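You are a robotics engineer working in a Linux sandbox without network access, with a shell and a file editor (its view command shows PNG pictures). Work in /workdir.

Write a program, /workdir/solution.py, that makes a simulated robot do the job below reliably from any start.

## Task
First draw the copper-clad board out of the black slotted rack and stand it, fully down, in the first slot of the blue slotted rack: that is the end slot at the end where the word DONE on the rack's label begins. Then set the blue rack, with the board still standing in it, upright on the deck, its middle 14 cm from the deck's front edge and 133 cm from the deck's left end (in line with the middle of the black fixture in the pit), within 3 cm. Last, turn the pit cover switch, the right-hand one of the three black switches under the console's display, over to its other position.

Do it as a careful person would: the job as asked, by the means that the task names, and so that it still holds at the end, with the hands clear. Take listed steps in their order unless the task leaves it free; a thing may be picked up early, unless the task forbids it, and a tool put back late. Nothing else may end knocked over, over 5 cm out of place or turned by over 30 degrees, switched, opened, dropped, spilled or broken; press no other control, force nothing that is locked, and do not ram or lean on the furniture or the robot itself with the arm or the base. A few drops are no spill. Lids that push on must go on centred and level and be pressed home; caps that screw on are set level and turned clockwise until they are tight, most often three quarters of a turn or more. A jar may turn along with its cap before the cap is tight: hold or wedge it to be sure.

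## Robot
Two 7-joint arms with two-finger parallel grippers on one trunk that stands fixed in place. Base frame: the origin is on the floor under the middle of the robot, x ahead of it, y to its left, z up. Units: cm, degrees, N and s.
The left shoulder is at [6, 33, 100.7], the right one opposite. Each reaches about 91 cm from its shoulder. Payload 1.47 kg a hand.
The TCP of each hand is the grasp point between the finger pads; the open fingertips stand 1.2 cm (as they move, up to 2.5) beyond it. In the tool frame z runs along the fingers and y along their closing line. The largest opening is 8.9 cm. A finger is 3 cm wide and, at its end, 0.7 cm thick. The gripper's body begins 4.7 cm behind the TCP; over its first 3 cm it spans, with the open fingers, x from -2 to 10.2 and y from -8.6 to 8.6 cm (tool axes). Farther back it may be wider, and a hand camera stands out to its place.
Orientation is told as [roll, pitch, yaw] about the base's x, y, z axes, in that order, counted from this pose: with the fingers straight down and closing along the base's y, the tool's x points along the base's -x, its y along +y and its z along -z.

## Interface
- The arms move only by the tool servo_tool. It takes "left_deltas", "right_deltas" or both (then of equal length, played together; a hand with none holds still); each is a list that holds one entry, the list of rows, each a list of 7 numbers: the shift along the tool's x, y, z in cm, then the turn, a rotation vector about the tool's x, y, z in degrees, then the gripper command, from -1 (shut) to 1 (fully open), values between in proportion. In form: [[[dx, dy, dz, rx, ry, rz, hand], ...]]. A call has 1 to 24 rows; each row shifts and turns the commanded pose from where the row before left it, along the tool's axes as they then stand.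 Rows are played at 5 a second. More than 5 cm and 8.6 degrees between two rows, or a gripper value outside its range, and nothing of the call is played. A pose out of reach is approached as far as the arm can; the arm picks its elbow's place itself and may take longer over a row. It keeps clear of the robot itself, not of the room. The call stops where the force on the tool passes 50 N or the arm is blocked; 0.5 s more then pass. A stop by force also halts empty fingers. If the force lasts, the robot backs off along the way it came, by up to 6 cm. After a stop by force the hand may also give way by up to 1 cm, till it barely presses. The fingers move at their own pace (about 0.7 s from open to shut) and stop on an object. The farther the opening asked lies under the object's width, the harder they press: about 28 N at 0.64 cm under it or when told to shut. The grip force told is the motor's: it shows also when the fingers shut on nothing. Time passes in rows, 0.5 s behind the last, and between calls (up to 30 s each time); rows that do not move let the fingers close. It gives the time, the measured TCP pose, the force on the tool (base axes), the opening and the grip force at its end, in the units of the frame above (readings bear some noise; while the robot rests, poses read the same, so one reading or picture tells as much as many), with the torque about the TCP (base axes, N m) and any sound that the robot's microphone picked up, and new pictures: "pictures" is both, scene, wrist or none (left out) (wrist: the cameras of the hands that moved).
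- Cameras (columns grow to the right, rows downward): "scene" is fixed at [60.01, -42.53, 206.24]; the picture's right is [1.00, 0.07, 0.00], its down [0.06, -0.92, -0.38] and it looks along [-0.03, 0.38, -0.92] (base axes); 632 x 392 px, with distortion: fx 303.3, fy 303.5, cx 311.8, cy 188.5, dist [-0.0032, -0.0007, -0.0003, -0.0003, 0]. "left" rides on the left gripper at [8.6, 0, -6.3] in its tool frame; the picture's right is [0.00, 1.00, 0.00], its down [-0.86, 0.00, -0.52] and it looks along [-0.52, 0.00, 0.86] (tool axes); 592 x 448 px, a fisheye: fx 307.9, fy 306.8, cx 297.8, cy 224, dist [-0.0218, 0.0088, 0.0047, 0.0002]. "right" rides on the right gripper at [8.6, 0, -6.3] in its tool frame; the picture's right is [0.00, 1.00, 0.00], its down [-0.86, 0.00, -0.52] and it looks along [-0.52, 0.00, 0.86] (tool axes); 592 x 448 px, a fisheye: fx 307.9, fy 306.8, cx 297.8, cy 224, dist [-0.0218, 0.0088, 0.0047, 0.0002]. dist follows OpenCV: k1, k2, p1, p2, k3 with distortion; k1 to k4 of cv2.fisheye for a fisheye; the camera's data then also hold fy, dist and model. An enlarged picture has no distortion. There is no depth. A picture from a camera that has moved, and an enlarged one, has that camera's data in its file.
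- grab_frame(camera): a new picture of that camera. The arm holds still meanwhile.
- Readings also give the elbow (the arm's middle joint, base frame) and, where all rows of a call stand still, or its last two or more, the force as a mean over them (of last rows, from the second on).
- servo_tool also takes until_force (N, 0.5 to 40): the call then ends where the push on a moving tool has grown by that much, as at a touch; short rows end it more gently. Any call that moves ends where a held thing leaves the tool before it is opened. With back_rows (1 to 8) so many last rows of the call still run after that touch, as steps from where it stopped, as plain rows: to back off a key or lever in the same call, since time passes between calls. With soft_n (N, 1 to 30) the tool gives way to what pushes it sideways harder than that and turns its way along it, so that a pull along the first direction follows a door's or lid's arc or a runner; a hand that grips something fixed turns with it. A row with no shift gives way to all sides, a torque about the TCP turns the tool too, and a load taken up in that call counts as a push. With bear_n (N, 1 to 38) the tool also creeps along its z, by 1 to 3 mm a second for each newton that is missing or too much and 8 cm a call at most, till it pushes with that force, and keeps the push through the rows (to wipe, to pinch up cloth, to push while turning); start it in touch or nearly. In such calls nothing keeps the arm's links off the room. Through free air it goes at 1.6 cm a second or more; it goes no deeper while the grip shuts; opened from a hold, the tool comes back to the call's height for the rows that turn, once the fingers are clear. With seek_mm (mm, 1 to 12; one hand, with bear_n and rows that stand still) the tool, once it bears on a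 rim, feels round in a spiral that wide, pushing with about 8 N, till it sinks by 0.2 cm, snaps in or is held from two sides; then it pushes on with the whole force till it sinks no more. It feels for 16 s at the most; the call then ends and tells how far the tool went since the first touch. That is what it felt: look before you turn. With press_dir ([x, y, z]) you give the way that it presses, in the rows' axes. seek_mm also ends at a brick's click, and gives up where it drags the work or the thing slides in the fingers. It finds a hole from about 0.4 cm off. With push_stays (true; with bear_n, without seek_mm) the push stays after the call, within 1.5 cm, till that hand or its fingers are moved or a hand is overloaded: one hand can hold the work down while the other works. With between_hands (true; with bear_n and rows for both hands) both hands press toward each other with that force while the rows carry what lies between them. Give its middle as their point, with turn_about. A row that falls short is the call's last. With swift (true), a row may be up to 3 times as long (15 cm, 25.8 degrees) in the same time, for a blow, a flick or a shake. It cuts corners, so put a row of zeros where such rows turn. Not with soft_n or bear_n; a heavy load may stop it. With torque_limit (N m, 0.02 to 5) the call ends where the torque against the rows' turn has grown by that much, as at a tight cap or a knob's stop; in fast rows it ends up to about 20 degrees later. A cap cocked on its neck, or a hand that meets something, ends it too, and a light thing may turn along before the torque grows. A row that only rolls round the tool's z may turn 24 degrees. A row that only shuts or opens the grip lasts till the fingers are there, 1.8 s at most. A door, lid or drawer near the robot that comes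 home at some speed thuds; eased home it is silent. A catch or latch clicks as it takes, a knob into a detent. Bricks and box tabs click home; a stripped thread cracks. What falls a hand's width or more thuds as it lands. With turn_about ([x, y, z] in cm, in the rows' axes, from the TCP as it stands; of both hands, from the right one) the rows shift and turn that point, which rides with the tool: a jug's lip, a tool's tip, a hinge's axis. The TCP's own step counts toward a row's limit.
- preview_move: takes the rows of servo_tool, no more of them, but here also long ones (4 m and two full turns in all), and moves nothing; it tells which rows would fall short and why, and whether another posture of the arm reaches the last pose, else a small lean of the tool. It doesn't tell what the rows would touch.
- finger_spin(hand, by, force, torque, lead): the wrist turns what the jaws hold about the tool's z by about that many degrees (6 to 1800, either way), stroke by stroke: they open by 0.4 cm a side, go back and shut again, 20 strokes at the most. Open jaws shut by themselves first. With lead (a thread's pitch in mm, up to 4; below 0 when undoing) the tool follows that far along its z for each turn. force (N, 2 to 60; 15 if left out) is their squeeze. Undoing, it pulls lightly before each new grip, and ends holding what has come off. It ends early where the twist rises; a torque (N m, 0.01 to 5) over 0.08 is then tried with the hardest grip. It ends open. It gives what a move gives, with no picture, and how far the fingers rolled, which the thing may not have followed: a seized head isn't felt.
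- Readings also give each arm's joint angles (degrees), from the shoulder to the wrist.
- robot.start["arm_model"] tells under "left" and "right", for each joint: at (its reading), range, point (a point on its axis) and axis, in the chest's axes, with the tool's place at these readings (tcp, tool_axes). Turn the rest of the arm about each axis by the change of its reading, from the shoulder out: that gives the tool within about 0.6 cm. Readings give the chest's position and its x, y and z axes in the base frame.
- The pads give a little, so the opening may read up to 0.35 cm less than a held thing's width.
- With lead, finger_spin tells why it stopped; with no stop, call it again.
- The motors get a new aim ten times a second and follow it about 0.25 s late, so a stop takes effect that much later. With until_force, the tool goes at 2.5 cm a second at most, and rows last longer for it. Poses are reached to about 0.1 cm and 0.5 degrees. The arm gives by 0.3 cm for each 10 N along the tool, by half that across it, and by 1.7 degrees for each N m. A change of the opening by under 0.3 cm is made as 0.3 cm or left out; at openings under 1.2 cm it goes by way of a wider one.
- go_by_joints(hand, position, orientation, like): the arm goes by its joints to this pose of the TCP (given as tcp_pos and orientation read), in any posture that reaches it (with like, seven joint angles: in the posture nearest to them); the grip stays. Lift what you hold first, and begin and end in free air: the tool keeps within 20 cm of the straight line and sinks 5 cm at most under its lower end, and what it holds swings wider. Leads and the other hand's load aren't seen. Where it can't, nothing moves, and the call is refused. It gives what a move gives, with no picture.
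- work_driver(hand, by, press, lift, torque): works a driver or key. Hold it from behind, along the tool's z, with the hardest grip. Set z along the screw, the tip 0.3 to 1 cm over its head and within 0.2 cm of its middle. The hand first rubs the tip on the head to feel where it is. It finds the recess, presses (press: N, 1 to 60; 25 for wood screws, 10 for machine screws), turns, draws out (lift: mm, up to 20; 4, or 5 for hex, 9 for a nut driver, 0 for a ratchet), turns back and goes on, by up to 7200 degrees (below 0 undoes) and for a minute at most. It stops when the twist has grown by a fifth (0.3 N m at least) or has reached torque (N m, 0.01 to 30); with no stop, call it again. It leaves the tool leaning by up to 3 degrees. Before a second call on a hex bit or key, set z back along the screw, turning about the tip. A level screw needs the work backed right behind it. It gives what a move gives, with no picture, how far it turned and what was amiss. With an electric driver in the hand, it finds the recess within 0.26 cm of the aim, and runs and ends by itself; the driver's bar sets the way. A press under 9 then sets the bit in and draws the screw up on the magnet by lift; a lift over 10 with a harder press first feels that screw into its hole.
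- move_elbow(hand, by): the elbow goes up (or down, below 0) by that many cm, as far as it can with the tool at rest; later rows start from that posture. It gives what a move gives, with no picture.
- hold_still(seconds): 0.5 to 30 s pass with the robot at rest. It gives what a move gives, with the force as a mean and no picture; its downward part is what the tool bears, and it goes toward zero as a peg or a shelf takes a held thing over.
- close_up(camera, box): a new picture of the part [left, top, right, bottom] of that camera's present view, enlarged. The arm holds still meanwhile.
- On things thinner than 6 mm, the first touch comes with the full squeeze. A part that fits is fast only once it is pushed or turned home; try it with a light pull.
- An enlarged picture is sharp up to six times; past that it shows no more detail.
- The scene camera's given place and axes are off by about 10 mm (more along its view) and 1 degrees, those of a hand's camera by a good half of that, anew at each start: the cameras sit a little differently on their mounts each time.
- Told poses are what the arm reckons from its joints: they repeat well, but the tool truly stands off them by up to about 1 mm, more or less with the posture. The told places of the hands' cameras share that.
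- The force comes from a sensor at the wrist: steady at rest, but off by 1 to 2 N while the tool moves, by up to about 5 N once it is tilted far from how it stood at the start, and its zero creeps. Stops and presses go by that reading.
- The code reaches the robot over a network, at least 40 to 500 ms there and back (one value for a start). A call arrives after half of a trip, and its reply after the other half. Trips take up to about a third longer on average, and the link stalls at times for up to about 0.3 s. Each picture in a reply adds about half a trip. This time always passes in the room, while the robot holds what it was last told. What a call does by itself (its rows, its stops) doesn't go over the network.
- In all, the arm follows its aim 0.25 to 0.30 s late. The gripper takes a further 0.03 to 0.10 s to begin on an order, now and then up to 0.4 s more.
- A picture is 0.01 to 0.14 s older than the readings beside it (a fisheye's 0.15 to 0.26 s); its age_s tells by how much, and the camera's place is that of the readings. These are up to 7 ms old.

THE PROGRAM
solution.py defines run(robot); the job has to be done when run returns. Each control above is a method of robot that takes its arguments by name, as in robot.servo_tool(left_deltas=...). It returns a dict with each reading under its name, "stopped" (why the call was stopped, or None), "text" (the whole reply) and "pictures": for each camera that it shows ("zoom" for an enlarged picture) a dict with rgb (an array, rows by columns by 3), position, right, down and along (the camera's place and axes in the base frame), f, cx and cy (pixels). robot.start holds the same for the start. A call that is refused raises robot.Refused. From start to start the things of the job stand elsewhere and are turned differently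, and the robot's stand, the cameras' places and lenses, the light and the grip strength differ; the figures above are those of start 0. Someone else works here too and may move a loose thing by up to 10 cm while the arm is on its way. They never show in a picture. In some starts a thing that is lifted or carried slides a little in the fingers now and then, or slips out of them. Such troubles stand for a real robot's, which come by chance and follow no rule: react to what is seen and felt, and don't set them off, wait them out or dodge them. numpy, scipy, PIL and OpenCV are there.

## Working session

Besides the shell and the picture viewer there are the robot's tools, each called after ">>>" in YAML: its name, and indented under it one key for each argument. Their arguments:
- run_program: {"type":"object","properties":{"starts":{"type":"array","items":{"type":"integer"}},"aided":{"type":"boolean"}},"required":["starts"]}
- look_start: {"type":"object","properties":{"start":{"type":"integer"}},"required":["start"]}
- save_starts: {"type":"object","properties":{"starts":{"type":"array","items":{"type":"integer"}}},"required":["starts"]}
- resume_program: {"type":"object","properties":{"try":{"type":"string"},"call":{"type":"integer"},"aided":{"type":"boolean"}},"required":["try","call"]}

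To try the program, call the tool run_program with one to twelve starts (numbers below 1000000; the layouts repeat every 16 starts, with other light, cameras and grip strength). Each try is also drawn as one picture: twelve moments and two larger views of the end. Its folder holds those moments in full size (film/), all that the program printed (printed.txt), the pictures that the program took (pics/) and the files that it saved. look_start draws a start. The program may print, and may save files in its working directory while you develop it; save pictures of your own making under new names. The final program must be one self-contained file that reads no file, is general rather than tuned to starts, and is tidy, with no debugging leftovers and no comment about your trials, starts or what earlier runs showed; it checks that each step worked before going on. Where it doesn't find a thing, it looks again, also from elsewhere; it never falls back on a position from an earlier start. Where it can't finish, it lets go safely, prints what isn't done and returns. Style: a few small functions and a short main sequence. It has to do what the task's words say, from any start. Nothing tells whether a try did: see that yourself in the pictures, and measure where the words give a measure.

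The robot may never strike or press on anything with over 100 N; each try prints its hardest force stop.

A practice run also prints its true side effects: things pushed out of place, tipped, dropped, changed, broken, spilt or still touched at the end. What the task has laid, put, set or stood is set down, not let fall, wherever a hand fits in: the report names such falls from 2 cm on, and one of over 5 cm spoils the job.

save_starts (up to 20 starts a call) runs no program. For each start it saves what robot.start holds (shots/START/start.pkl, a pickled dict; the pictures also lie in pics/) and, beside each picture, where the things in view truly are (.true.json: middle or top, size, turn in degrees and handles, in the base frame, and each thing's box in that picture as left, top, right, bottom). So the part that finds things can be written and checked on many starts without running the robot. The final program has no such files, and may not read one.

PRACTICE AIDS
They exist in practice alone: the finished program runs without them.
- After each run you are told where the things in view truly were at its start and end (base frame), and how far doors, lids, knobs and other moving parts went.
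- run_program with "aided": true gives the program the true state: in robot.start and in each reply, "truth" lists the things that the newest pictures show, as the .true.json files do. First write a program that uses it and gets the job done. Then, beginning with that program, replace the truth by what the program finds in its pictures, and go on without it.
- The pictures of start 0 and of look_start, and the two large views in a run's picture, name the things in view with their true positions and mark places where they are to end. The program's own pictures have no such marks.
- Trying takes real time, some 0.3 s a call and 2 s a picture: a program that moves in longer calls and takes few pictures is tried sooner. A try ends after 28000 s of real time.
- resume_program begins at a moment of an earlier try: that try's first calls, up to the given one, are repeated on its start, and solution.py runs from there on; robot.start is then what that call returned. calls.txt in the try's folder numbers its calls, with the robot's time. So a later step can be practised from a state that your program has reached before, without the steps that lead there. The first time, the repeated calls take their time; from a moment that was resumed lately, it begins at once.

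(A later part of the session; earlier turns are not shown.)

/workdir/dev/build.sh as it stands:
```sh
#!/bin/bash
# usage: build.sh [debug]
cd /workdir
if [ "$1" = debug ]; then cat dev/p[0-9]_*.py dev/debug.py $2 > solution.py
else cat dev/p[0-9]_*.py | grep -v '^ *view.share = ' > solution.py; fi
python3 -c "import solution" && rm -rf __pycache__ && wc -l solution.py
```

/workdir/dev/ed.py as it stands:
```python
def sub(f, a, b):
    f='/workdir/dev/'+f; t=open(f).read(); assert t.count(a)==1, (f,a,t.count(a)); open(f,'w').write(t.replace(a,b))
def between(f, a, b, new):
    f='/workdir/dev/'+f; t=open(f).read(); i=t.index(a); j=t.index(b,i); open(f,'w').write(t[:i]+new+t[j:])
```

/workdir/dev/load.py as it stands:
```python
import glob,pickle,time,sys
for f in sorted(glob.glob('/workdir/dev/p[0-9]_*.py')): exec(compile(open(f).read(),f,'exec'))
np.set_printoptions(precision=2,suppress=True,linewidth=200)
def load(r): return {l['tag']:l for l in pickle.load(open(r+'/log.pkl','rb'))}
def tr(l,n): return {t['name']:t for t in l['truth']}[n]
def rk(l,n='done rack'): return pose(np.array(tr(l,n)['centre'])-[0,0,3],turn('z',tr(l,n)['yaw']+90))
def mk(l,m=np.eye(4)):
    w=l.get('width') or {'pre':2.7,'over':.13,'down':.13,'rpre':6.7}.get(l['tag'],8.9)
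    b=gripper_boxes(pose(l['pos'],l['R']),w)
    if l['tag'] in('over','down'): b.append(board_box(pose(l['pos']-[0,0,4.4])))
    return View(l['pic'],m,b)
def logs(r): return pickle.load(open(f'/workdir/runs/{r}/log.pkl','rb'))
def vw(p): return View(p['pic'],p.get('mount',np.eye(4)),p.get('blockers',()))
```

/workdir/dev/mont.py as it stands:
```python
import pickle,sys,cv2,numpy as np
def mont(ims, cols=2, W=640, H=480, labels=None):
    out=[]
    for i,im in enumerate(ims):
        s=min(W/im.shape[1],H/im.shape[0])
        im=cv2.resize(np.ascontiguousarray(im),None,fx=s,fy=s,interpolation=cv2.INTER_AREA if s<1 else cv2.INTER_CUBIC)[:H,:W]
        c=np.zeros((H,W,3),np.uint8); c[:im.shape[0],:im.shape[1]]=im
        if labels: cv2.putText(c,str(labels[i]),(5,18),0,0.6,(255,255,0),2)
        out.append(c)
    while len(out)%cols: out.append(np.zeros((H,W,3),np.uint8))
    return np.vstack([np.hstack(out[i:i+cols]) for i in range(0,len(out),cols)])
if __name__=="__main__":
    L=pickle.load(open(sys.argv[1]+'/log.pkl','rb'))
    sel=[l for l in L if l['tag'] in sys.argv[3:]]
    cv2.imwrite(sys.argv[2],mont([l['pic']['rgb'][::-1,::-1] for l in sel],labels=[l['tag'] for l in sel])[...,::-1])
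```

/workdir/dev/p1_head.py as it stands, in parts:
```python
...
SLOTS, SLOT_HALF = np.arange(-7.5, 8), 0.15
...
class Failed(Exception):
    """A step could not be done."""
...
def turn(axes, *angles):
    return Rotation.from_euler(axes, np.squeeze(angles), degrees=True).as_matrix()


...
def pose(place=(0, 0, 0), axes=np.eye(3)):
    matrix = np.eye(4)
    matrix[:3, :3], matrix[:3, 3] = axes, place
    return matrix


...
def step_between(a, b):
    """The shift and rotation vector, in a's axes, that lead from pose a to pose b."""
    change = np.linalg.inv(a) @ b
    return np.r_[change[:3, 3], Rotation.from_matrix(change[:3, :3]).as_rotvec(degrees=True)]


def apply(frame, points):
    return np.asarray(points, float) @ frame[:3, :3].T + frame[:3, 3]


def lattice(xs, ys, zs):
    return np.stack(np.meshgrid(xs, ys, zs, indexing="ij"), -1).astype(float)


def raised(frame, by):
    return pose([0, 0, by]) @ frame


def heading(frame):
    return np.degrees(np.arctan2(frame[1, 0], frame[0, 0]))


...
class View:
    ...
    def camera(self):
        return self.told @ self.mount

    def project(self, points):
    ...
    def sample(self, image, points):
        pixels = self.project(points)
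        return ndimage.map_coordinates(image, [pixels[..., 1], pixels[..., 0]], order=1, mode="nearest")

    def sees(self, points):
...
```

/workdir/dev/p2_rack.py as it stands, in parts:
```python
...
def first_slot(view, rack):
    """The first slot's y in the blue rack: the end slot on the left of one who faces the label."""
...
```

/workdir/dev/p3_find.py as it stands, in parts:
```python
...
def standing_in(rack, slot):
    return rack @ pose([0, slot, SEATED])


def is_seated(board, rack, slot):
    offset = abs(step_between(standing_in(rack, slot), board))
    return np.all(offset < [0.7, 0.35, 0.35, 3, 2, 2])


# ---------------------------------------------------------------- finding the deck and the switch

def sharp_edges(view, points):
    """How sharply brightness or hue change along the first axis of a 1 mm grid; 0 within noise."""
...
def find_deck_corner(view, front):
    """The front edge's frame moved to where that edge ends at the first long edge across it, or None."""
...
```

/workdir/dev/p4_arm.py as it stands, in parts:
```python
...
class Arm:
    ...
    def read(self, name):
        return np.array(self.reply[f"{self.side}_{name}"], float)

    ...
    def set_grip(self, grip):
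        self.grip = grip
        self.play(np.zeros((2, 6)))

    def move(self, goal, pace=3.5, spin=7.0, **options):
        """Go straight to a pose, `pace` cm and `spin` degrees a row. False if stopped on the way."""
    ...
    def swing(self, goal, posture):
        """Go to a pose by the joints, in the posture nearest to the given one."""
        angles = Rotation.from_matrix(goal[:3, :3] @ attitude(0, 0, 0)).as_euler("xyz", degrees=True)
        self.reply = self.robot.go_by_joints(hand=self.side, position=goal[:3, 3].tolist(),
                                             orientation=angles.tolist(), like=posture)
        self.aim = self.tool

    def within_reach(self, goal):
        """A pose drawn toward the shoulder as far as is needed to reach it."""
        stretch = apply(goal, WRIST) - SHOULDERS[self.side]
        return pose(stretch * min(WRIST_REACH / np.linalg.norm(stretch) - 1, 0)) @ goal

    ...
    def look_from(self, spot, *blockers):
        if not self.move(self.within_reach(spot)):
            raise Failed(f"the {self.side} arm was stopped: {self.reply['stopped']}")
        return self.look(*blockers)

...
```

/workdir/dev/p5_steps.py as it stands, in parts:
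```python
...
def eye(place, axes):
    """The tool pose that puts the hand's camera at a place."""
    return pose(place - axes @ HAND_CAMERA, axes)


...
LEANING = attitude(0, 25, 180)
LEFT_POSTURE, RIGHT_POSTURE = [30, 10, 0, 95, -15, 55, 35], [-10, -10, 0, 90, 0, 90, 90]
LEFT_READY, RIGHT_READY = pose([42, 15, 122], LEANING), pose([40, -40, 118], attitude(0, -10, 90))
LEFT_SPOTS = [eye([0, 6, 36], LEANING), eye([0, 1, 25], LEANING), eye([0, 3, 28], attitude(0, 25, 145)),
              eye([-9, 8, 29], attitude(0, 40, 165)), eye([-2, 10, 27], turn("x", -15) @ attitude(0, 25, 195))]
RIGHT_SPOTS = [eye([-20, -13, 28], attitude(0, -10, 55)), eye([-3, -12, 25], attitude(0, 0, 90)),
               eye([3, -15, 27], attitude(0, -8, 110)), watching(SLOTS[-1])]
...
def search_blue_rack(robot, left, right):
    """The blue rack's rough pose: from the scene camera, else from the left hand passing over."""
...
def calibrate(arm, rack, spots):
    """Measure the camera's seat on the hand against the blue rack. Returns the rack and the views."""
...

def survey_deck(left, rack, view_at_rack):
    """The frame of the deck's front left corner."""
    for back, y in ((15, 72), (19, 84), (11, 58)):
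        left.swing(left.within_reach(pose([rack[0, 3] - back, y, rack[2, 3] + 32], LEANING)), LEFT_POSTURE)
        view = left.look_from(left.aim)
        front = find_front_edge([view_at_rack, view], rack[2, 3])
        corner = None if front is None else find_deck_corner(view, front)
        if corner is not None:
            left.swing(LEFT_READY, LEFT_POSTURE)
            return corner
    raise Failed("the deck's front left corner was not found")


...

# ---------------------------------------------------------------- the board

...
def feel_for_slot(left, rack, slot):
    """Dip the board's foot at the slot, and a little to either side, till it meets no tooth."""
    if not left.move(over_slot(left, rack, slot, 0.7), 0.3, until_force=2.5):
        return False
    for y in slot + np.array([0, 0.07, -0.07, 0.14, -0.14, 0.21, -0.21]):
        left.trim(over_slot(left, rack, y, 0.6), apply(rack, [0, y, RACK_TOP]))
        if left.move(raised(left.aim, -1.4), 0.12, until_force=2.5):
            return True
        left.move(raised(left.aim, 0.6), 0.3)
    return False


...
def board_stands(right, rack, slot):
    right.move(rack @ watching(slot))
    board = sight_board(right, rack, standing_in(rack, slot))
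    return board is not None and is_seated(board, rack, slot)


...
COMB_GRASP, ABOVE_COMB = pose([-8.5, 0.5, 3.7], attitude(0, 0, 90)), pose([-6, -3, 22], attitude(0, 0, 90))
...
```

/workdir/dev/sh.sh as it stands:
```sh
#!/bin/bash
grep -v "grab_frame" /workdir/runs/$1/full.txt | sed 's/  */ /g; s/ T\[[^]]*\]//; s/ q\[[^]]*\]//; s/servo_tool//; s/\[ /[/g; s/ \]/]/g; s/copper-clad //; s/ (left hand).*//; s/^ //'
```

```bash
cd /workdir && dev/sh.sh 013_start212 | grep -v "^> \|= sight_board\| right t" | sed -n '/solve_mount/p; /= take_board/,/= insert_board/p' | cut -c1-130 | sed 's/stopped in row//'
```

```text
= solve_mount -> (P[0.48 -0.13 1.64 -0.14 0.34 -0.34], P[55.29 -13.17 85.85 0. 0. 0.11], 0.202) 
= solve_mount -> (P[0.11 -0.7 0.28 0.49 -0.25 -0.03], P[55.14 -13.15 86.06 0. 0. -0.], 0.294) 
= take_board -> None 
#39  left t=101.2 [59.96 18.49 105.1] [-0.1 24.9 -179.8] F[-0.1 0.6 -1.5] w0.13 
= fit_board_face V16 -> P[59.9 18.5 101.25 0.09 0.03 0.24] (0.217, 0.938)
= draw_up -> None 
#42  left t=110.1 [57.73 6.98 104.87] [-0.1 24.9 -179.8] F[-0.4 0.5 -1.1] w0.13 2.5
#43  left t=115.9 [55.48 -4.56 104.64] [-0.1 25. -179.8] F[-0.1 0.5 -1.6] w0.13 2.5
#44  left t=117.7 [55.28 -5.54 104.61] [-0.1 24.9 -179.8] F[-0.1 0.4 -1.4] w0.13 2.5
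= fit_board_edge V17 -> P[55.22 -5.58 100.76 0.09 0.03 0.32] (1.000, [-0.04 0.08])
= find_rack V17 -> P[55.31 -13.17 85.88 0. 0. 0.15] 0.885
= fit_board_face V18 -> P[55.37 -5.58 100.56 0.09 -0.02 0.32] (0.257, 0.969)
= line_up -> P[55.31 -13.17 85.88 0. 0. 0.15] 
#48  left t=125.6 [55.3 -5.54 103.32] [-0.1 24.9 -179.8] F[-0.2 0.5 -1.6] w0.13 2.5
#49  left t=127.2 [55.22 -5.63 103.38] [-0.1 24.9 -179.8] F[-0.2 0.4 -1.4] w0.13 
#50  left t=129.8 [55.17 -5.66 102.79] [-0.1 24.9 -179.8] F[-0.3 0.5 -1.5] w0.13 2.5 STOP  8
#51  left t=131.8 [55.21 -5.65 103.36] [-0.1 24.9 -179.8] F[0. 0.4 -1.5] w0.13 
#52  left t=133.3 [55.22 -5.54 103.51] [-0.1 24.9 -179.8] F[-0.2 0.3 -1.4] w0.13 
#53  left t=135.9 [55.19 -5.59 102.85] [-0.1 25. -179.8] F[0.3 0.1 -0.1] w0.13 2.5 STOP  8
#54  left t=137.9 [55.19 -5.55 103.5] [-0.1 24.9 -179.8] F[-0.3 0.8 -1.8] w0.13 
#55  left t=139.6 [55.18 -5.77 103.34] [-0.1 24.9 -179.8] F[0.3 0.4 -1.5] w0.13 
#56  left t=141.2 [55.18 -5.63 103.52] [-0.1 24.9 -179.8] F[0. 0.4 -1.5] w0.13 
#57  left t=142.8 [55.2 -5.74 103.33] [-0.1 24.9 -179.8] F[0.1 0.6 -1.7] w0.13 
#58  left t=145.2 [55.22 -5.77 102.86] [-0.1 24.9 -179.8] F[-0.1 0.4 -1.6] w0.13 2.5 STOP  8
#59  left t=147.0 [55.18 -5.75 103.43] [-0.1 24.9 -179.8] F[-0.3 0.2 -1.8] w0.13 
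#60  left t=148.7 [55.21 -5.52 103.43] [-0.1 24.9 -179.8] F[-0.3 0.2 -1.7] w0.13 
#61  left t=151.2 [55.2 -5.56 102.86] [-0.1 25. -179.8] F[0.1 0.2 -0.3] w0.13 2.5 STOP  8
#62  left t=152.9 [55.22 -5.55 103.46] [-0.1 24.9 -179.8] F[-0.2 0.3 -1.5] w0.13 
#63  left t=154.6 [55.21 -5.74 103.41] [-0.1 24.9 -179.8] F[-0.2 0.6 -1.6] w0.13 
#64  left t=156.2 [55.21 -5.85 103.46] [-0.1 24.9 -179.8] F[-0.6 0.5 -1.3] w0.13 
#65  left t=157.7 [55.22 -5.72 103.39] [-0.1 24.9 -179.8] F[0.1 0.3 -1.5] w0.13 
#66  left t=159.3 [55.13 -5.84 103.4] [-0.1 24.9 -179.8] F[-0.2 0.6 -1.4] w0.13 
#67  left t=160.9 [55.25 -5.72 103.46] [-0.1 24.9 -179.8] F[-0.2 0.5 -1.3] w0.13 
#68  left t=162.6 [55.14 -5.84 103.41] [-0.1 24.9 -179.8] F[-0.1 0.4 -1.5] w0.13 
#69  left t=165.0 [55.19 -5.9 102.85] [-0.1 25. -179.8] F[-0.9 0.5 0.3] w0.13 2.5 STOP  8
#70  left t=166.8 [55.15 -5.83 103.42] [-0.1 24.9 -179.8] F[-0.1 0.4 -1.5] w0.13 
#71  left t=168.4 [55.22 -5.45 103.45] [-0.1 24.9 -179.8] F[-0.3 0.4 -1.5] w0.13 
#72  left t=171.0 [55.27 -5.51 102.86] [-0.1 25. -179.8] F[0.6 0.5 0.2] w0.13 2.5 STOP  8
#73  left t=172.8 [55.21 -5.46 103.47] [-0.1 24.9 -179.8] F[-0.1 0.3 -1.8] w0.13 
#74  left t=174.4 [55.27 -5.88 103.43] [-0.1 24.9 -179.8] F[0.1 0.5 -1.2] w0.13 
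#75  left t=176.9 [55.29 -5.94 102.87] [-0.1 25. -179.8] F[-0.4 0.5 0.3] w0.13 2.5 STOP  8
#76  left t=178.9 [55.21 -5.89 103.45] [-0.1 24.9 -179.8] F[0.2 0.2 -1.3] w0.13 
= feel_for_slot -> False 
#77  left t=180.9 [55.2 -5.88 104.88] [-0.1 24.9 -179.8] F[0.1 0.5 -1.7] w0.13 
= fit_board_face V19 -> P[55.28 -5.92 100.8 0.09 0.21 0.32] (0.229, 0.969)
= draw_up -> None 
#80  left t=185.5 [55.13 -5.53 104.83] [-0.1 24.9 -179.8] F[-0.1 0.5 -1.6] w0.13 2.5
= fit_board_edge V20 -> P[55.21 -5.57 100.75 0.09 0.21 0.33] (0.976, [-0. 0.01])
= find_rack V20 -> P[55.31 -13.19 85.88 0. 0. 0.16] 0.929
= fit_board_face V21 -> P[55.21 -5.57 100.79 0.09 0.06 0.33] (0.231, 0.969)
= line_up -> P[55.31 -13.19 85.88 0. 0. 0.16] 
#84  left t=193.7 [55.16 -5.55 103.52] [-0.1 24.9 -179.8] F[-0.2 0.8 -1.6] w0.13 2.5
#85  left t=195.3 [55.12 -5.66 103.44] [-0.1 24.9 -179.8] F[0. 0.5 -1.3] w0.13 
#86  left t=199.1 [55.14 -5.64 101.97] [-0.1 24.9 -179.8] F[0.1 0.5 -1.5] w0.13 2.5
= feel_for_slot -> True 
#87  left t=203.3 [55.27 -5.66 98.18] [-0.1 24.6 -179.8] F[-0.1 0.7 0.5] w0.13 4 STOP  16
= fit_board_edge V22 -> P[55.33 -5.7 94.13 0.09 0.36 0.32] (0.953, [-0. -0.01])
= find_rack V22 -> P[55.3 -13.21 85.87 0. 0. 0.18] 0.934
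= fit_board_face V23 -> P[55.28 -5.7 93.7 0.09 -0.82 0.32] (0.163, 0.781)
= is_seated -> True 
= insert_board -> P[55.3 -13.21 85.87 0. 0. 0.18] 
```

```bash
cd /workdir && cat > dev/t18.py <<'E'
exec(open('/workdir/dev/load.py').read())
sys.path.insert(0,'/workdir/dev')
from mont import mont
ims=[];lab=[]
for a in sys.argv[1:]:
    r,tags,x=a.split(':'); P=logs(r)
    m=P[8].get('mount',np.eye(4))
    for t in tags.split(','):
        v=vw(P[int(t)]); v.mount=m; im=v.rgb.astype(np.uint8).copy()
        for q in v.project(lattice(float(x),np.arange(-60,110,5.),86).reshape(-1,3)): cv2.circle(im,tuple(int(round(c)) for c in q),1,(255,0,0),-1)
        ims.append(im); lab.append(r[4:]+' V'+t)
cv2.imwrite('/tmp/a.png',mont(ims,min(2,len(ims)),592,448,lab)[...,::-1])
E
python3 dev/t18.py 013_start219:3,8,9:32 013_start216:3:32
```

```text
(no output)
```

View /tmp/a.png

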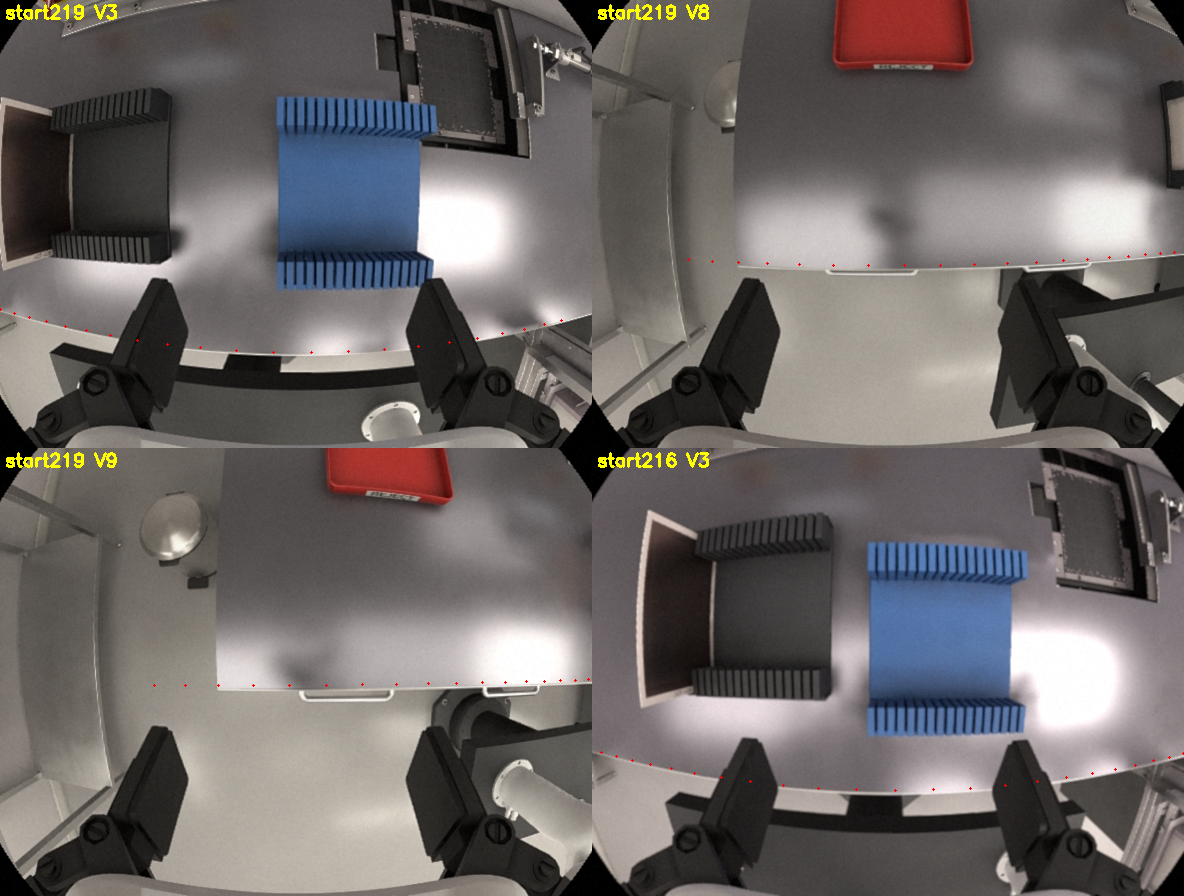

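```bash
cd /workdir/dev && python3 - <<'E'
from ed import *
between('p3_find.py','def sharp_edges','def find_deck_corner','''def sharp_edges(view, points):
    """How sharply brightness or hue change along the first axis of a 1 mm grid; 0 within noise."""
    red, green, blue = (np.log(view.sample(view.rgb[..., k], points) + 10) for k in range(3))
    layers = np.array([(red + green + blue) / 3, 2.5 * (blue - green)])
    fine, coarse = (ndimage.gaussian_filter(layers, (0, width, 3), order=(0, 1, 0)) for width in (1.5, 6))
    strength = np.linalg.norm(fine - coarse, axis=0)
    return np.maximum(strength - 0.004 - 2 * np.median(strength), 0) * view.sees(points)


def brink_points(view, height):
    """Points at a height, four to the cm, on edges that run across the view with a bare stretch behind."""
    x, y, _ = view.camera[:3, 3]
    grid = lattice(x + np.arange(-32, 12, 0.1), y + np.arange(-35, 35, 0.25), height)[:, :, 0]
    strength = sharp_edges(view, grid)
    behind = np.roll(ndimage.maximum_filter1d(strength, 41, axis=0), -35, axis=0)
    return grid[(strength == ndimage.maximum_filter1d(strength, 17, axis=0)) & (strength > 5 * behind)]


def find_front_edge(views, height):
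    """A frame on the deck's front edge, x to the back: the brink that is longest in all views, or None."""
    brinks, trials = [brink_points(view, height) for view in views], []
    for yaw in np.arange(-12, 12.1, 0.1):
        counts = [np.histogram(points @ turn("z", yaw)[:, 0], 1000, (0, 100))[0] for points in brinks]
        length = np.prod(ndimage.gaussian_filter1d(np.multiply(counts, 1.5), 2.4), 0) ** (1 / len(views))
        trials.append((length.max(), pose(axes=turn("z", yaw)) @ pose([length.argmax() / 10, 0, height])))
    length, frame = max(trials, key=by_score)
    return frame if length > 15 else None


''')
E
cat > t19.py <<'E'
exec(open('/workdir/dev/load.py').read())
for r in sorted(sum((glob.glob(f'/workdir/runs/{a}*') for a in sys.argv[1:]),[])):
    P=logs(r.split('/')[-1]); t=open(r+'/full.txt').read()
    import re
    v0=int(re.search(r'= calibrate .*\(V(\d+)',t).group(1))
    for p in P:
        for name,a,kw in p.get('calls',[]):
            if name!='find_deck_corner': continue
            v=vw(p); u=vw(P[v0]); u.mount=v.mount
            for w in (u,v): w.blockers=[(f,lo,[hi[0],hi[1],min(hi[2],1.52)]) for f,lo,hi in w.blockers]
            h=a[0][2,3]; f=find_front_edge([u,v],h)
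            if f is None: print(r[-8:],None); continue
            c=find_deck_corner(v,f)
            B=[brink_points(w,h) for w in (u,v)]
            L=[np.sum(abs(apply(np.linalg.inv(f),b)[:,0])<.4)/4 for b in B]
            best=riv=0; x0=apply(f,[0,-35,0])[0]
            for yaw in np.arange(-12,12.1,.1):
                counts = [np.histogram(b @ turn("z", yaw)[:, 0], 1000, (0, 100))[0] for b in B]
                length = np.prod(ndimage.gaussian_filter1d(np.multiply(counts, 1.5), 2.4), 0) ** .5
                xg=np.arange(1000)/10+35*np.sin(np.radians(yaw))
                best=max(best,length.max()); riv=max(riv,length[abs(xg-x0)>1.5].max())
            g=None if c is None else apply(c,[14,-133,0])[:2]
            print(r[-8:],'err',None if g is None else (g-[1,2]+2.5)%5-2.5,'yaw %.1f'%heading(f),L,'best %.0f rival %.0f'%(best,riv),np.array(v.share)*1e3)
E
cd ..; python3 dev/t19.py 010 011 012 013
```

```text
0_start0 err [-0.6  -0.06] yaw -0.0 [np.float64(40.0), np.float64(40.5)] best 31 rival 14 [32.49 64.46  0.  ]
_start10 err [-0.7   0.07] yaw -0.0 [np.float64(24.0), np.float64(33.5)] best 23 rival 12 [25.51 36.93  0.  ]
0_start2 err [-0.56  0.26] yaw -0.1 [np.float64(27.75), np.float64(45.0)] best 28 rival 12 [28.06 64.14  0.  ]
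0_start5 err [-0.56 -0.09] yaw -0.1 [np.float64(36.5), np.float64(41.0)] best 34 rival 15 [27.73 57.08  0.  ]
1_start0 err [-0.66  0.03] yaw -0.1 [np.float64(40.0), np.float64(39.75)] best 33 rival 14 [31.48 64.28  0.24]
_start10 err [-0.6   0.08] yaw -0.0 [np.float64(27.25), np.float64(34.75)] best 23 rival 12 [23.72 30.29  0.  ]
_start12 err [-0.55  0.09] yaw 0.1 [np.float64(28.5), np.float64(53.0)] best 30 rival 15 [25.24 74.65  0.  ]
start101 err [-0.72 -0.07] yaw -0.2 [np.float64(26.5), np.float64(43.5)] best 26 rival 14 [30.52 54.27  0.  ]
start102 err [-0.56  0.14] yaw -0.1 [np.float64(38.75), np.float64(29.75)] best 30 rival 12 [29.87 73.4   0.  ]
start103 err [-0.4  -0.01] yaw -0.0 [np.float64(35.25), np.float64(59.25)] best 33 rival 12 [15.85 77.92  0.  ]
start104 err [-0.77  0.04] yaw -0.1 [np.float64(19.0), np.float64(34.75)] best 22 rival 13 [16.63  6.21  0.  ]
start105 err [-0.66 -0.19] yaw -0.1 [np.float64(39.0), np.float64(38.0)] best 32 rival 16 [21.48 48.98  0.  ]
start106 err [-0.7  -0.08] yaw -0.0 [np.float64(41.0), np.float64(32.25)] best 30 rival 13 [26.63 25.23  0.  ]
start107 err [-0.77  0.  ] yaw -0.1 [np.float64(27.5), np.float64(49.5)] best 27 rival 19 [38.46 32.6   0.  ]
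start108 err [-0.9  -0.17] yaw -0.4 [np.float64(23.0), np.float64(34.5)] best 28 rival 17 [14.33 51.64  0.  ]
start109 err [-0.76 -0.02] yaw -0.1 [np.float64(39.25), np.float64(40.0)] best 33 rival 14 [32.98 73.36  0.  ]
start110 err [-0.7   0.03] yaw -0.0 [np.float64(29.25), np.float64(40.75)] best 29 rival 13 [29.03 68.04  0.  ]
start111 err [-0.7  -0.09] yaw -0.0 [np.float64(25.25), np.float64(36.25)] best 28 rival 12 [17.71 28.35  0.  ]
start112 err [-0.81 -0.01] yaw -0.2 [np.float64(29.0), np.float64(40.25)] best 29 rival 14 [29.82 66.21  0.  ]
start208 err [-0.66 -0.07] yaw -0.1 [np.float64(38.25), np.float64(41.75)] best 28 rival 13 [17.09 48.86  0.  ]
start209 err [-0.72 -0.07] yaw -0.2 [np.float64(40.5), np.float64(40.25)] best 32 rival 13 [32.08 55.19  0.  ]
start210 err [-0.87 -0.02] yaw -0.3 [np.float64(20.0), np.float64(28.25)] best 22 rival 13 [27.12 60.2   0.  ]
start211 err [-0.71  0.05] yaw -0.2 [np.float64(34.75), np.float64(47.75)] best 33 rival 13 [31.28 74.13  0.  ]
start212 err [-0.5   0.12] yaw -0.0 [np.float64(39.75), np.float64(35.0)] best 28 rival 11 [30.15 31.11  0.  ]
start213 err [-0.66  0.05] yaw -0.1 [np.float64(39.25), np.float64(37.0)] best 32 rival 15 [21.41 47.56  0.  ]
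start214 err [-0.66  0.16] yaw -0.1 [np.float64(29.5), np.float64(39.5)] best 25 rival 15 [24.62 51.35  0.  ]
start215 err [-0.65  0.13] yaw -0.1 [np.float64(37.25), np.float64(45.0)] best 36 rival 11 [20.01 78.57  0.28]
start216 err [-0.8   0.11] yaw -0.0 [np.float64(27.0), np.float64(50.75)] best 31 rival 14 [16.2  17.12  0.  ]
start217 err [-0.5   0.09] yaw -0.0 [np.float64(39.25), np.float64(40.0)] best 31 rival 14 [30.02 62.22  0.  ]
start218 err [-0.43  0.1 ] yaw 0.1 [np.float64(43.0), np.float64(37.5)] best 33 rival 12 [29.59 37.29  0.  ]
start219 err None yaw 0.3 [np.float64(28.5), np.float64(24.25)] best 22 rival 18 [24.4  0.   0. ]
start219 err [-0.63  0.15] yaw 0.1 [np.float64(27.5), np.float64(40.25)] best 28 rival 17 [17.37 37.33  0.  ]
```

```bash
cd /workdir && cat > dev/t20.py <<'E'
exec(open('/workdir/dev/load.py').read())
import re
rows=[]
for r in sys.argv[1:]:
    P=logs(r); t=open(f'/workdir/runs/{r}/full.txt').read()
    v0=int(re.search(r'= calibrate .*\(V(\d+)',t).group(1))
    p=[p for p in P if any(c[0]=='find_deck_corner' for c in p.get('calls',[]))][0]
    v=vw(p); u=vw(P[v0]); u.mount=v.mount; ims=[]
    for w in (v,u):
        w.blockers=[(f,lo,[hi[0],hi[1],min(hi[2],1.52)]) for f,lo,hi in w.blockers]
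        y=w.camera[1,3]; x0=round((p['calls'][0][1][0][0,3]-2)/5)*5+2
        if '219' in r: x0=32
        g=lattice(np.arange(x0+8,x0-8,-.1),np.arange(y+35,y-35,-.1)[:700],85.9)[:160,:,0]
        im=np.stack([w.sample(w.rgb[...,k],g) for k in range(3)],-1).astype(np.uint8).copy()
        for b in brink_points(w,85.9): cv2.circle(im,(int((y+35-b[1])*10),int(round((x0+8-b[0])*10))),0,(255,0,0),-1)
        ims.append(im)
    rows.append(np.hstack(ims))
cv2.imwrite('/tmp/a.png',np.vstack(rows)[...,::-1])
E
python3 dev/t20.py 013_start219 012_start104 012_start107 013_start210 012_start108
```

```text
(no output)
```

View /tmp/a.png

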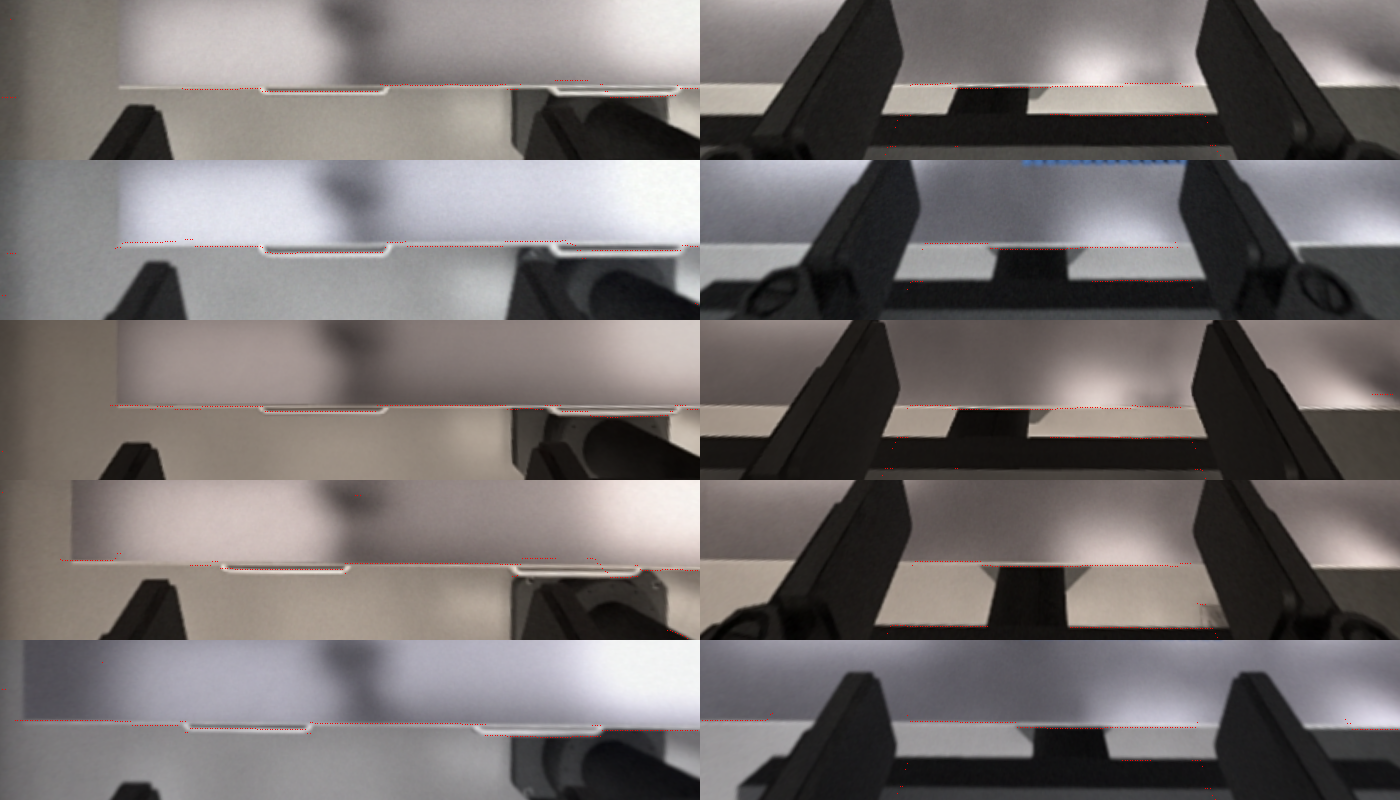

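```bash
cd /workdir && cat > dev/t21.py <<'E'
import re,glob,sys,numpy as np
np.set_printoptions(precision=2,suppress=True,linewidth=200)
num=lambda s:np.array(re.search(r'P\[(.*?)\]',s).group(1).split(),float)
for r in sorted(sum((glob.glob(f'/workdir/runs/{a}*') for a in sys.argv[1:]),[])):
    out=[]
    for l in open(r+'/full.txt'):
        if '= find_rack' in l and 'P[' in l: rack=num(l)
        if '= fit_board_face' in l and 'P[' in l: b=num(l)
        if '= is_seated' in l: out.append((b-rack-[0,7.5,7.6,0,0,0])[[0,2,4]])
    print(r[-3:],*out)
E
python3 dev/t21.py 012 013
```

```text
101 [ 0.11  0.09 -0.21] [ 0.25  0.14 -0.47]
102 [ 0.06  0.16 -0.21] [0.01 0.34 0.1 ]
103 [-0.41  0.18  0.19] [0.04 0.29 0.04]
104 [ 0.06  0.07 -0.07] [ 0.13  0.01 -0.06]
105 [-0.04  0.12 -0.24] [-0.06  0.04 -0.04]
106 [ 0.08  0.07 -0.21] [ 0.01 -0.02 -0.03]
107 [0.14 0.   0.08] [ 0.16 -0.2  -0.11]
108 [0.02 0.05 0.02] [0.05 0.15 0.05]
109 [-0.26  0.14 -0.03] [-0.21  0.05  0.03]
110 [-0.03  0.1  -0.02] [ 0.08 -0.   -0.24]
111 [ 0.03  0.14 -0.33] [-0.03  0.41  0.19]
112 [0.01 0.27 0.15]
208 [0.   0.08 0.15] [0.02 0.18 0.16] [0.03 0.19 0.19]
209 [ 0.11  0.06 -0.16] [0.09 0.05 0.06] [0.11 0.2  0.05]
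210 [0.1  0.1  0.17] [ 0.09  0.08 -0.03] [0.16 0.18 0.2 ]
211 [ 0.01  0.11 -0.09] [ 0.03 -0.   -0.04] [ 0.06 -0.02  0.12]
212 [-0.02  0.23 -0.82] [-0.17  0.08  0.05] [-0.19 -0.05  0.11]
213 [-0.04  0.11 -0.12] [0.07 0.52 0.31]
214 [ 0.02  0.09 -0.17] [-0.03  0.16  0.06] [-0.02  0.15  0.33]
215 [-0.01  0.08 -0.03] [-0.03 -0.01  0.23] [ 0.05 -0.07  0.02]
216 [ 0.01  0.08 -0.  ] [ 0.02  0.03 -0.11] [ 0.   -0.01  0.03]
217 [0.08 0.1  0.04] [0.07 0.09 0.16] [ 0.1  -0.06  0.02]
218 [-0.06  0.08 -0.3 ] [-0.08 -0.01  0.08] [-0.13 -0.04 -0.19]
219 [ 0.11  0.11 -0.3 ] [ 0.11  0.11 -0.35] [ 0.25  0.18 -0.03]
```

```bash
cd /workdir/dev && python3 - <<'E'
from ed import *
between('p3_find.py','def is_seated','# ---------------------------------------------------------------- finding the deck','''def is_seated(board, rack, slot, slack=1):
    offset = abs(step_between(standing_in(rack, slot), board))
    return np.all(offset / slack < [0.8, 0.4, 0.5, 3, 2, 2])


''')
between('p3_find.py','    behind = np.roll','def find_front_edge','''    crest = strength == ndimage.maximum_filter1d(strength, 17, axis=0)
    behind = np.roll(ndimage.maximum_filter1d(strength, 51, axis=0), -40, axis=0)
    return grid[crest & (np.minimum(strength, 0.03) > 5 * behind)]


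''')
between('p5_steps.py','def survey_deck','# ---------------------------------------------------------------- the board','''def survey_deck(left, rack):
    """The frame of the deck's front left corner, from views ahead of the robot and to its left."""
    for back, ys in ((15, (5, 72)), (19, (12, 84)), (11, (0, 58)), (23, (18, 76))):
        views = []
        for y in ys:
            left.swing(left.within_reach(pose([rack[0, 3] - back, y, rack[2, 3] + 32], LEANING)), LEFT_POSTURE)
            views.append(left.look_from(left.aim))
        front = find_front_edge(views, rack[2, 3])
        corner = None if front is None else find_deck_corner(views[-1], front)
        if corner is not None:
            left.swing(LEFT_READY, LEFT_POSTURE)
            return corner
    raise Failed("the deck's front left corner was not found")


def look_round(robot, left, right):
    """Returns the blue rack, the y of its first slot, and the deck's corner."""
    rack, _ = calibrate(left, search_blue_rack(robot, left, right), LEFT_SPOTS)
    deck = survey_deck(left, rack)
    rack, views = calibrate(right, rack, RIGHT_SPOTS)
    return rack, first_slot(views[0], rack), deck


''')
sub('p5_steps.py','[0, 0.07, -0.07, 0.14, -0.14, 0.21, -0.21]','[0, 0.06, -0.06, 0, 0.12, -0.12, 0.2, -0.2]')
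E
./build.sh debug; cd ..; for s in 212 214; do dev/sh.sh 013_start$s | grep -B2 -A3 "find_rack.*None" | cut -c1-140; done; dev/sh.sh 013_start218 | grep -B2 -A2 STOP | cut -c1-140
```

```text
1021 solution.py
#2 go_by_joints left t=9.7 [41.97 14.96 121.98] [-0.2 24.9 179.7] F[-0.2 0.2 0.] w8.9 
#4 close_up V1 {'camera': 'scene', 'box': [240, 154, 388, 302]}
= find_rack V1 -> None 0.651
= glimpse_blue_rack -> None 
#5  left t=16.1 [49.95 -4.95 114.79] [0.1 25. -179.9] F[-0.3 0.1 0.1] w8.9 
= find_rack V2 -> P[55.41 -12.51 87.43 0.1 -0.21 -0.23] 0.968
#2 go_by_joints left t=9.3 [42.02 15.03 122.] [-0.1 25.2 179.8] F[0.2 0. 0.2] w8.89 
#4 close_up V1 {'camera': 'scene', 'box': [242, 145, 385, 288]}
= find_rack V1 -> None 0.633
= glimpse_blue_rack -> None 
#5  left t=14.4 [49.89 -5. 114.61] [0. 24.8 -179.6] F[0. 0. 0.2] w8.89 
= find_rack V2 -> P[56.68 -9.47 86.82 -0.02 0.86 -0.65] 0.964
#50  left t=124.0 [55.52 -12.08 101.88] [-0.1 24.6 -179.9] F[-0.2 -0.1 -1.1] w0.11 2.5
= feel_for_slot -> True 
#51  left t=128.4 [55.55 -12.13 97.61] [-0.1 24.5 -179.9] F[0.1 0. 0.4] w0.11 4 STOP stopped in row 18
= fit_board_edge V18 -> P[55.79 -12.22 93.64 0.09 -0.12 0.26] (1.000, [0.01 -0.06])
= find_rack V18 -> P[55.84 -19.75 85.9 0. 0. 0.24] 0.937
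--
#69  right t=169.9 [41.98 -30.85 91.14] [0.2 0. 89.9] F[0.1 0.2 -6.7] w3.48 4
#70  right t=173.7 [42.02 -37.18 91.16] [0.2 0. 90.] F[0. 0.3 -6.8] w3.48 4
#71  right t=176.0 [42.03 -37.27 90.49] [-0.6 -0.6 90.1] F[-1.2 0.1 -3.2] w3.48 8 STOP stopped in row 7 (right hand): the force on the tool 
#72  right t=177.6 [42.02 -37.22 90.47] [-0.3 -0.2 90.1] F[-0.1 0.1 0.2] w6.67 
#73  right t=180.0 [42.04 -37.12 98.41] [-0.3 -0.2 90.1] F[-0.1 0.1 -0.1] w6.67 
```

```bash
cd /workdir/dev && python3 - <<'E'
from ed import *
sub('p5_steps.py','return board is not None and is_seated(board, rack, slot)','return board is not None and is_seated(board, rack, slot, slack=2)')
E
cat > stress.py <<'E'
# ---- practice-only disturbances, chosen by layout
_run2 = run
def run(robot):
    y = [t for t in robot.start["truth"] if t["name"] == "done rack"][0]["centre"][1]
    mode = {-7.3: "rev", -11.4: "slip", -10.2: "move1", -6.3: "putback", -19.7: "move2", -19.6: "rev", -6.4: "move3", -1.4: "black"}[round(y, 1)]
    print("MODE", mode); G = globals(); once = [1]
    def shove(right, rack, d):
        back, grip = right.aim, right.grip; right.grip = 0.5
        right.move(rack @ ABOVE_COMB)
        goal = rack @ pose([d[0], d[1], 0], turn("z", d[2]))
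        carry0(right, rack, goal); right.move(raised(right.aim, 10)); right.grip = grip; right.move(back)
    carry0 = G["carry_rack"]
    if mode == "rev": G["first_slot"] = lambda *a: SLOTS[0]
    if mode == "slip":
        f = G["draw_up"]
        def g(left, *a):
            if once:
                once.pop(); left.move(raised(left.aim, 1.5), 0.6); left.set_grip(-0.8); left.move(raised(left.aim, 5.5)); left.set_grip(-1)
            return f(left, *a)
        G["draw_up"] = g
    if mode in ("move1", "move2"):
        f = G["line_up"]
        def g(left, right, rack, slot):
            if once: once.pop(); shove(right, rack, (-5, -8.5, 12) if mode == "move1" else (-3, 9, -10))
            return f(left, right, rack, slot)
        G["line_up"] = g
    if mode == "move3":
        def g(right, rack, goal):
            if once: once.pop(); shove(right, rack, (-2, -7, 8))
            return carry0(right, rack, goal)
        G["carry_rack"] = g
    if mode == "black":
        f = G["take_board"]
        def g(left, board):
            if once:
                once.pop(); back = left.aim; f(left, board)
                left.move(pose([0, 6, 0]) @ left.aim, 0.3); left.set_grip(-0.4); left.move(raised(left.aim, 8)); left.move(back)
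            return f(left, board)
        G["take_board"] = g
    if mode == "putback":
        f = G["line_up"]
        def g(*a):
            f(*a); raise Failed("forced")
        G["line_up"] = g
    _run2(robot)
E
./build.sh debug dev/stress.py
```

```text
1066 solution.py
```

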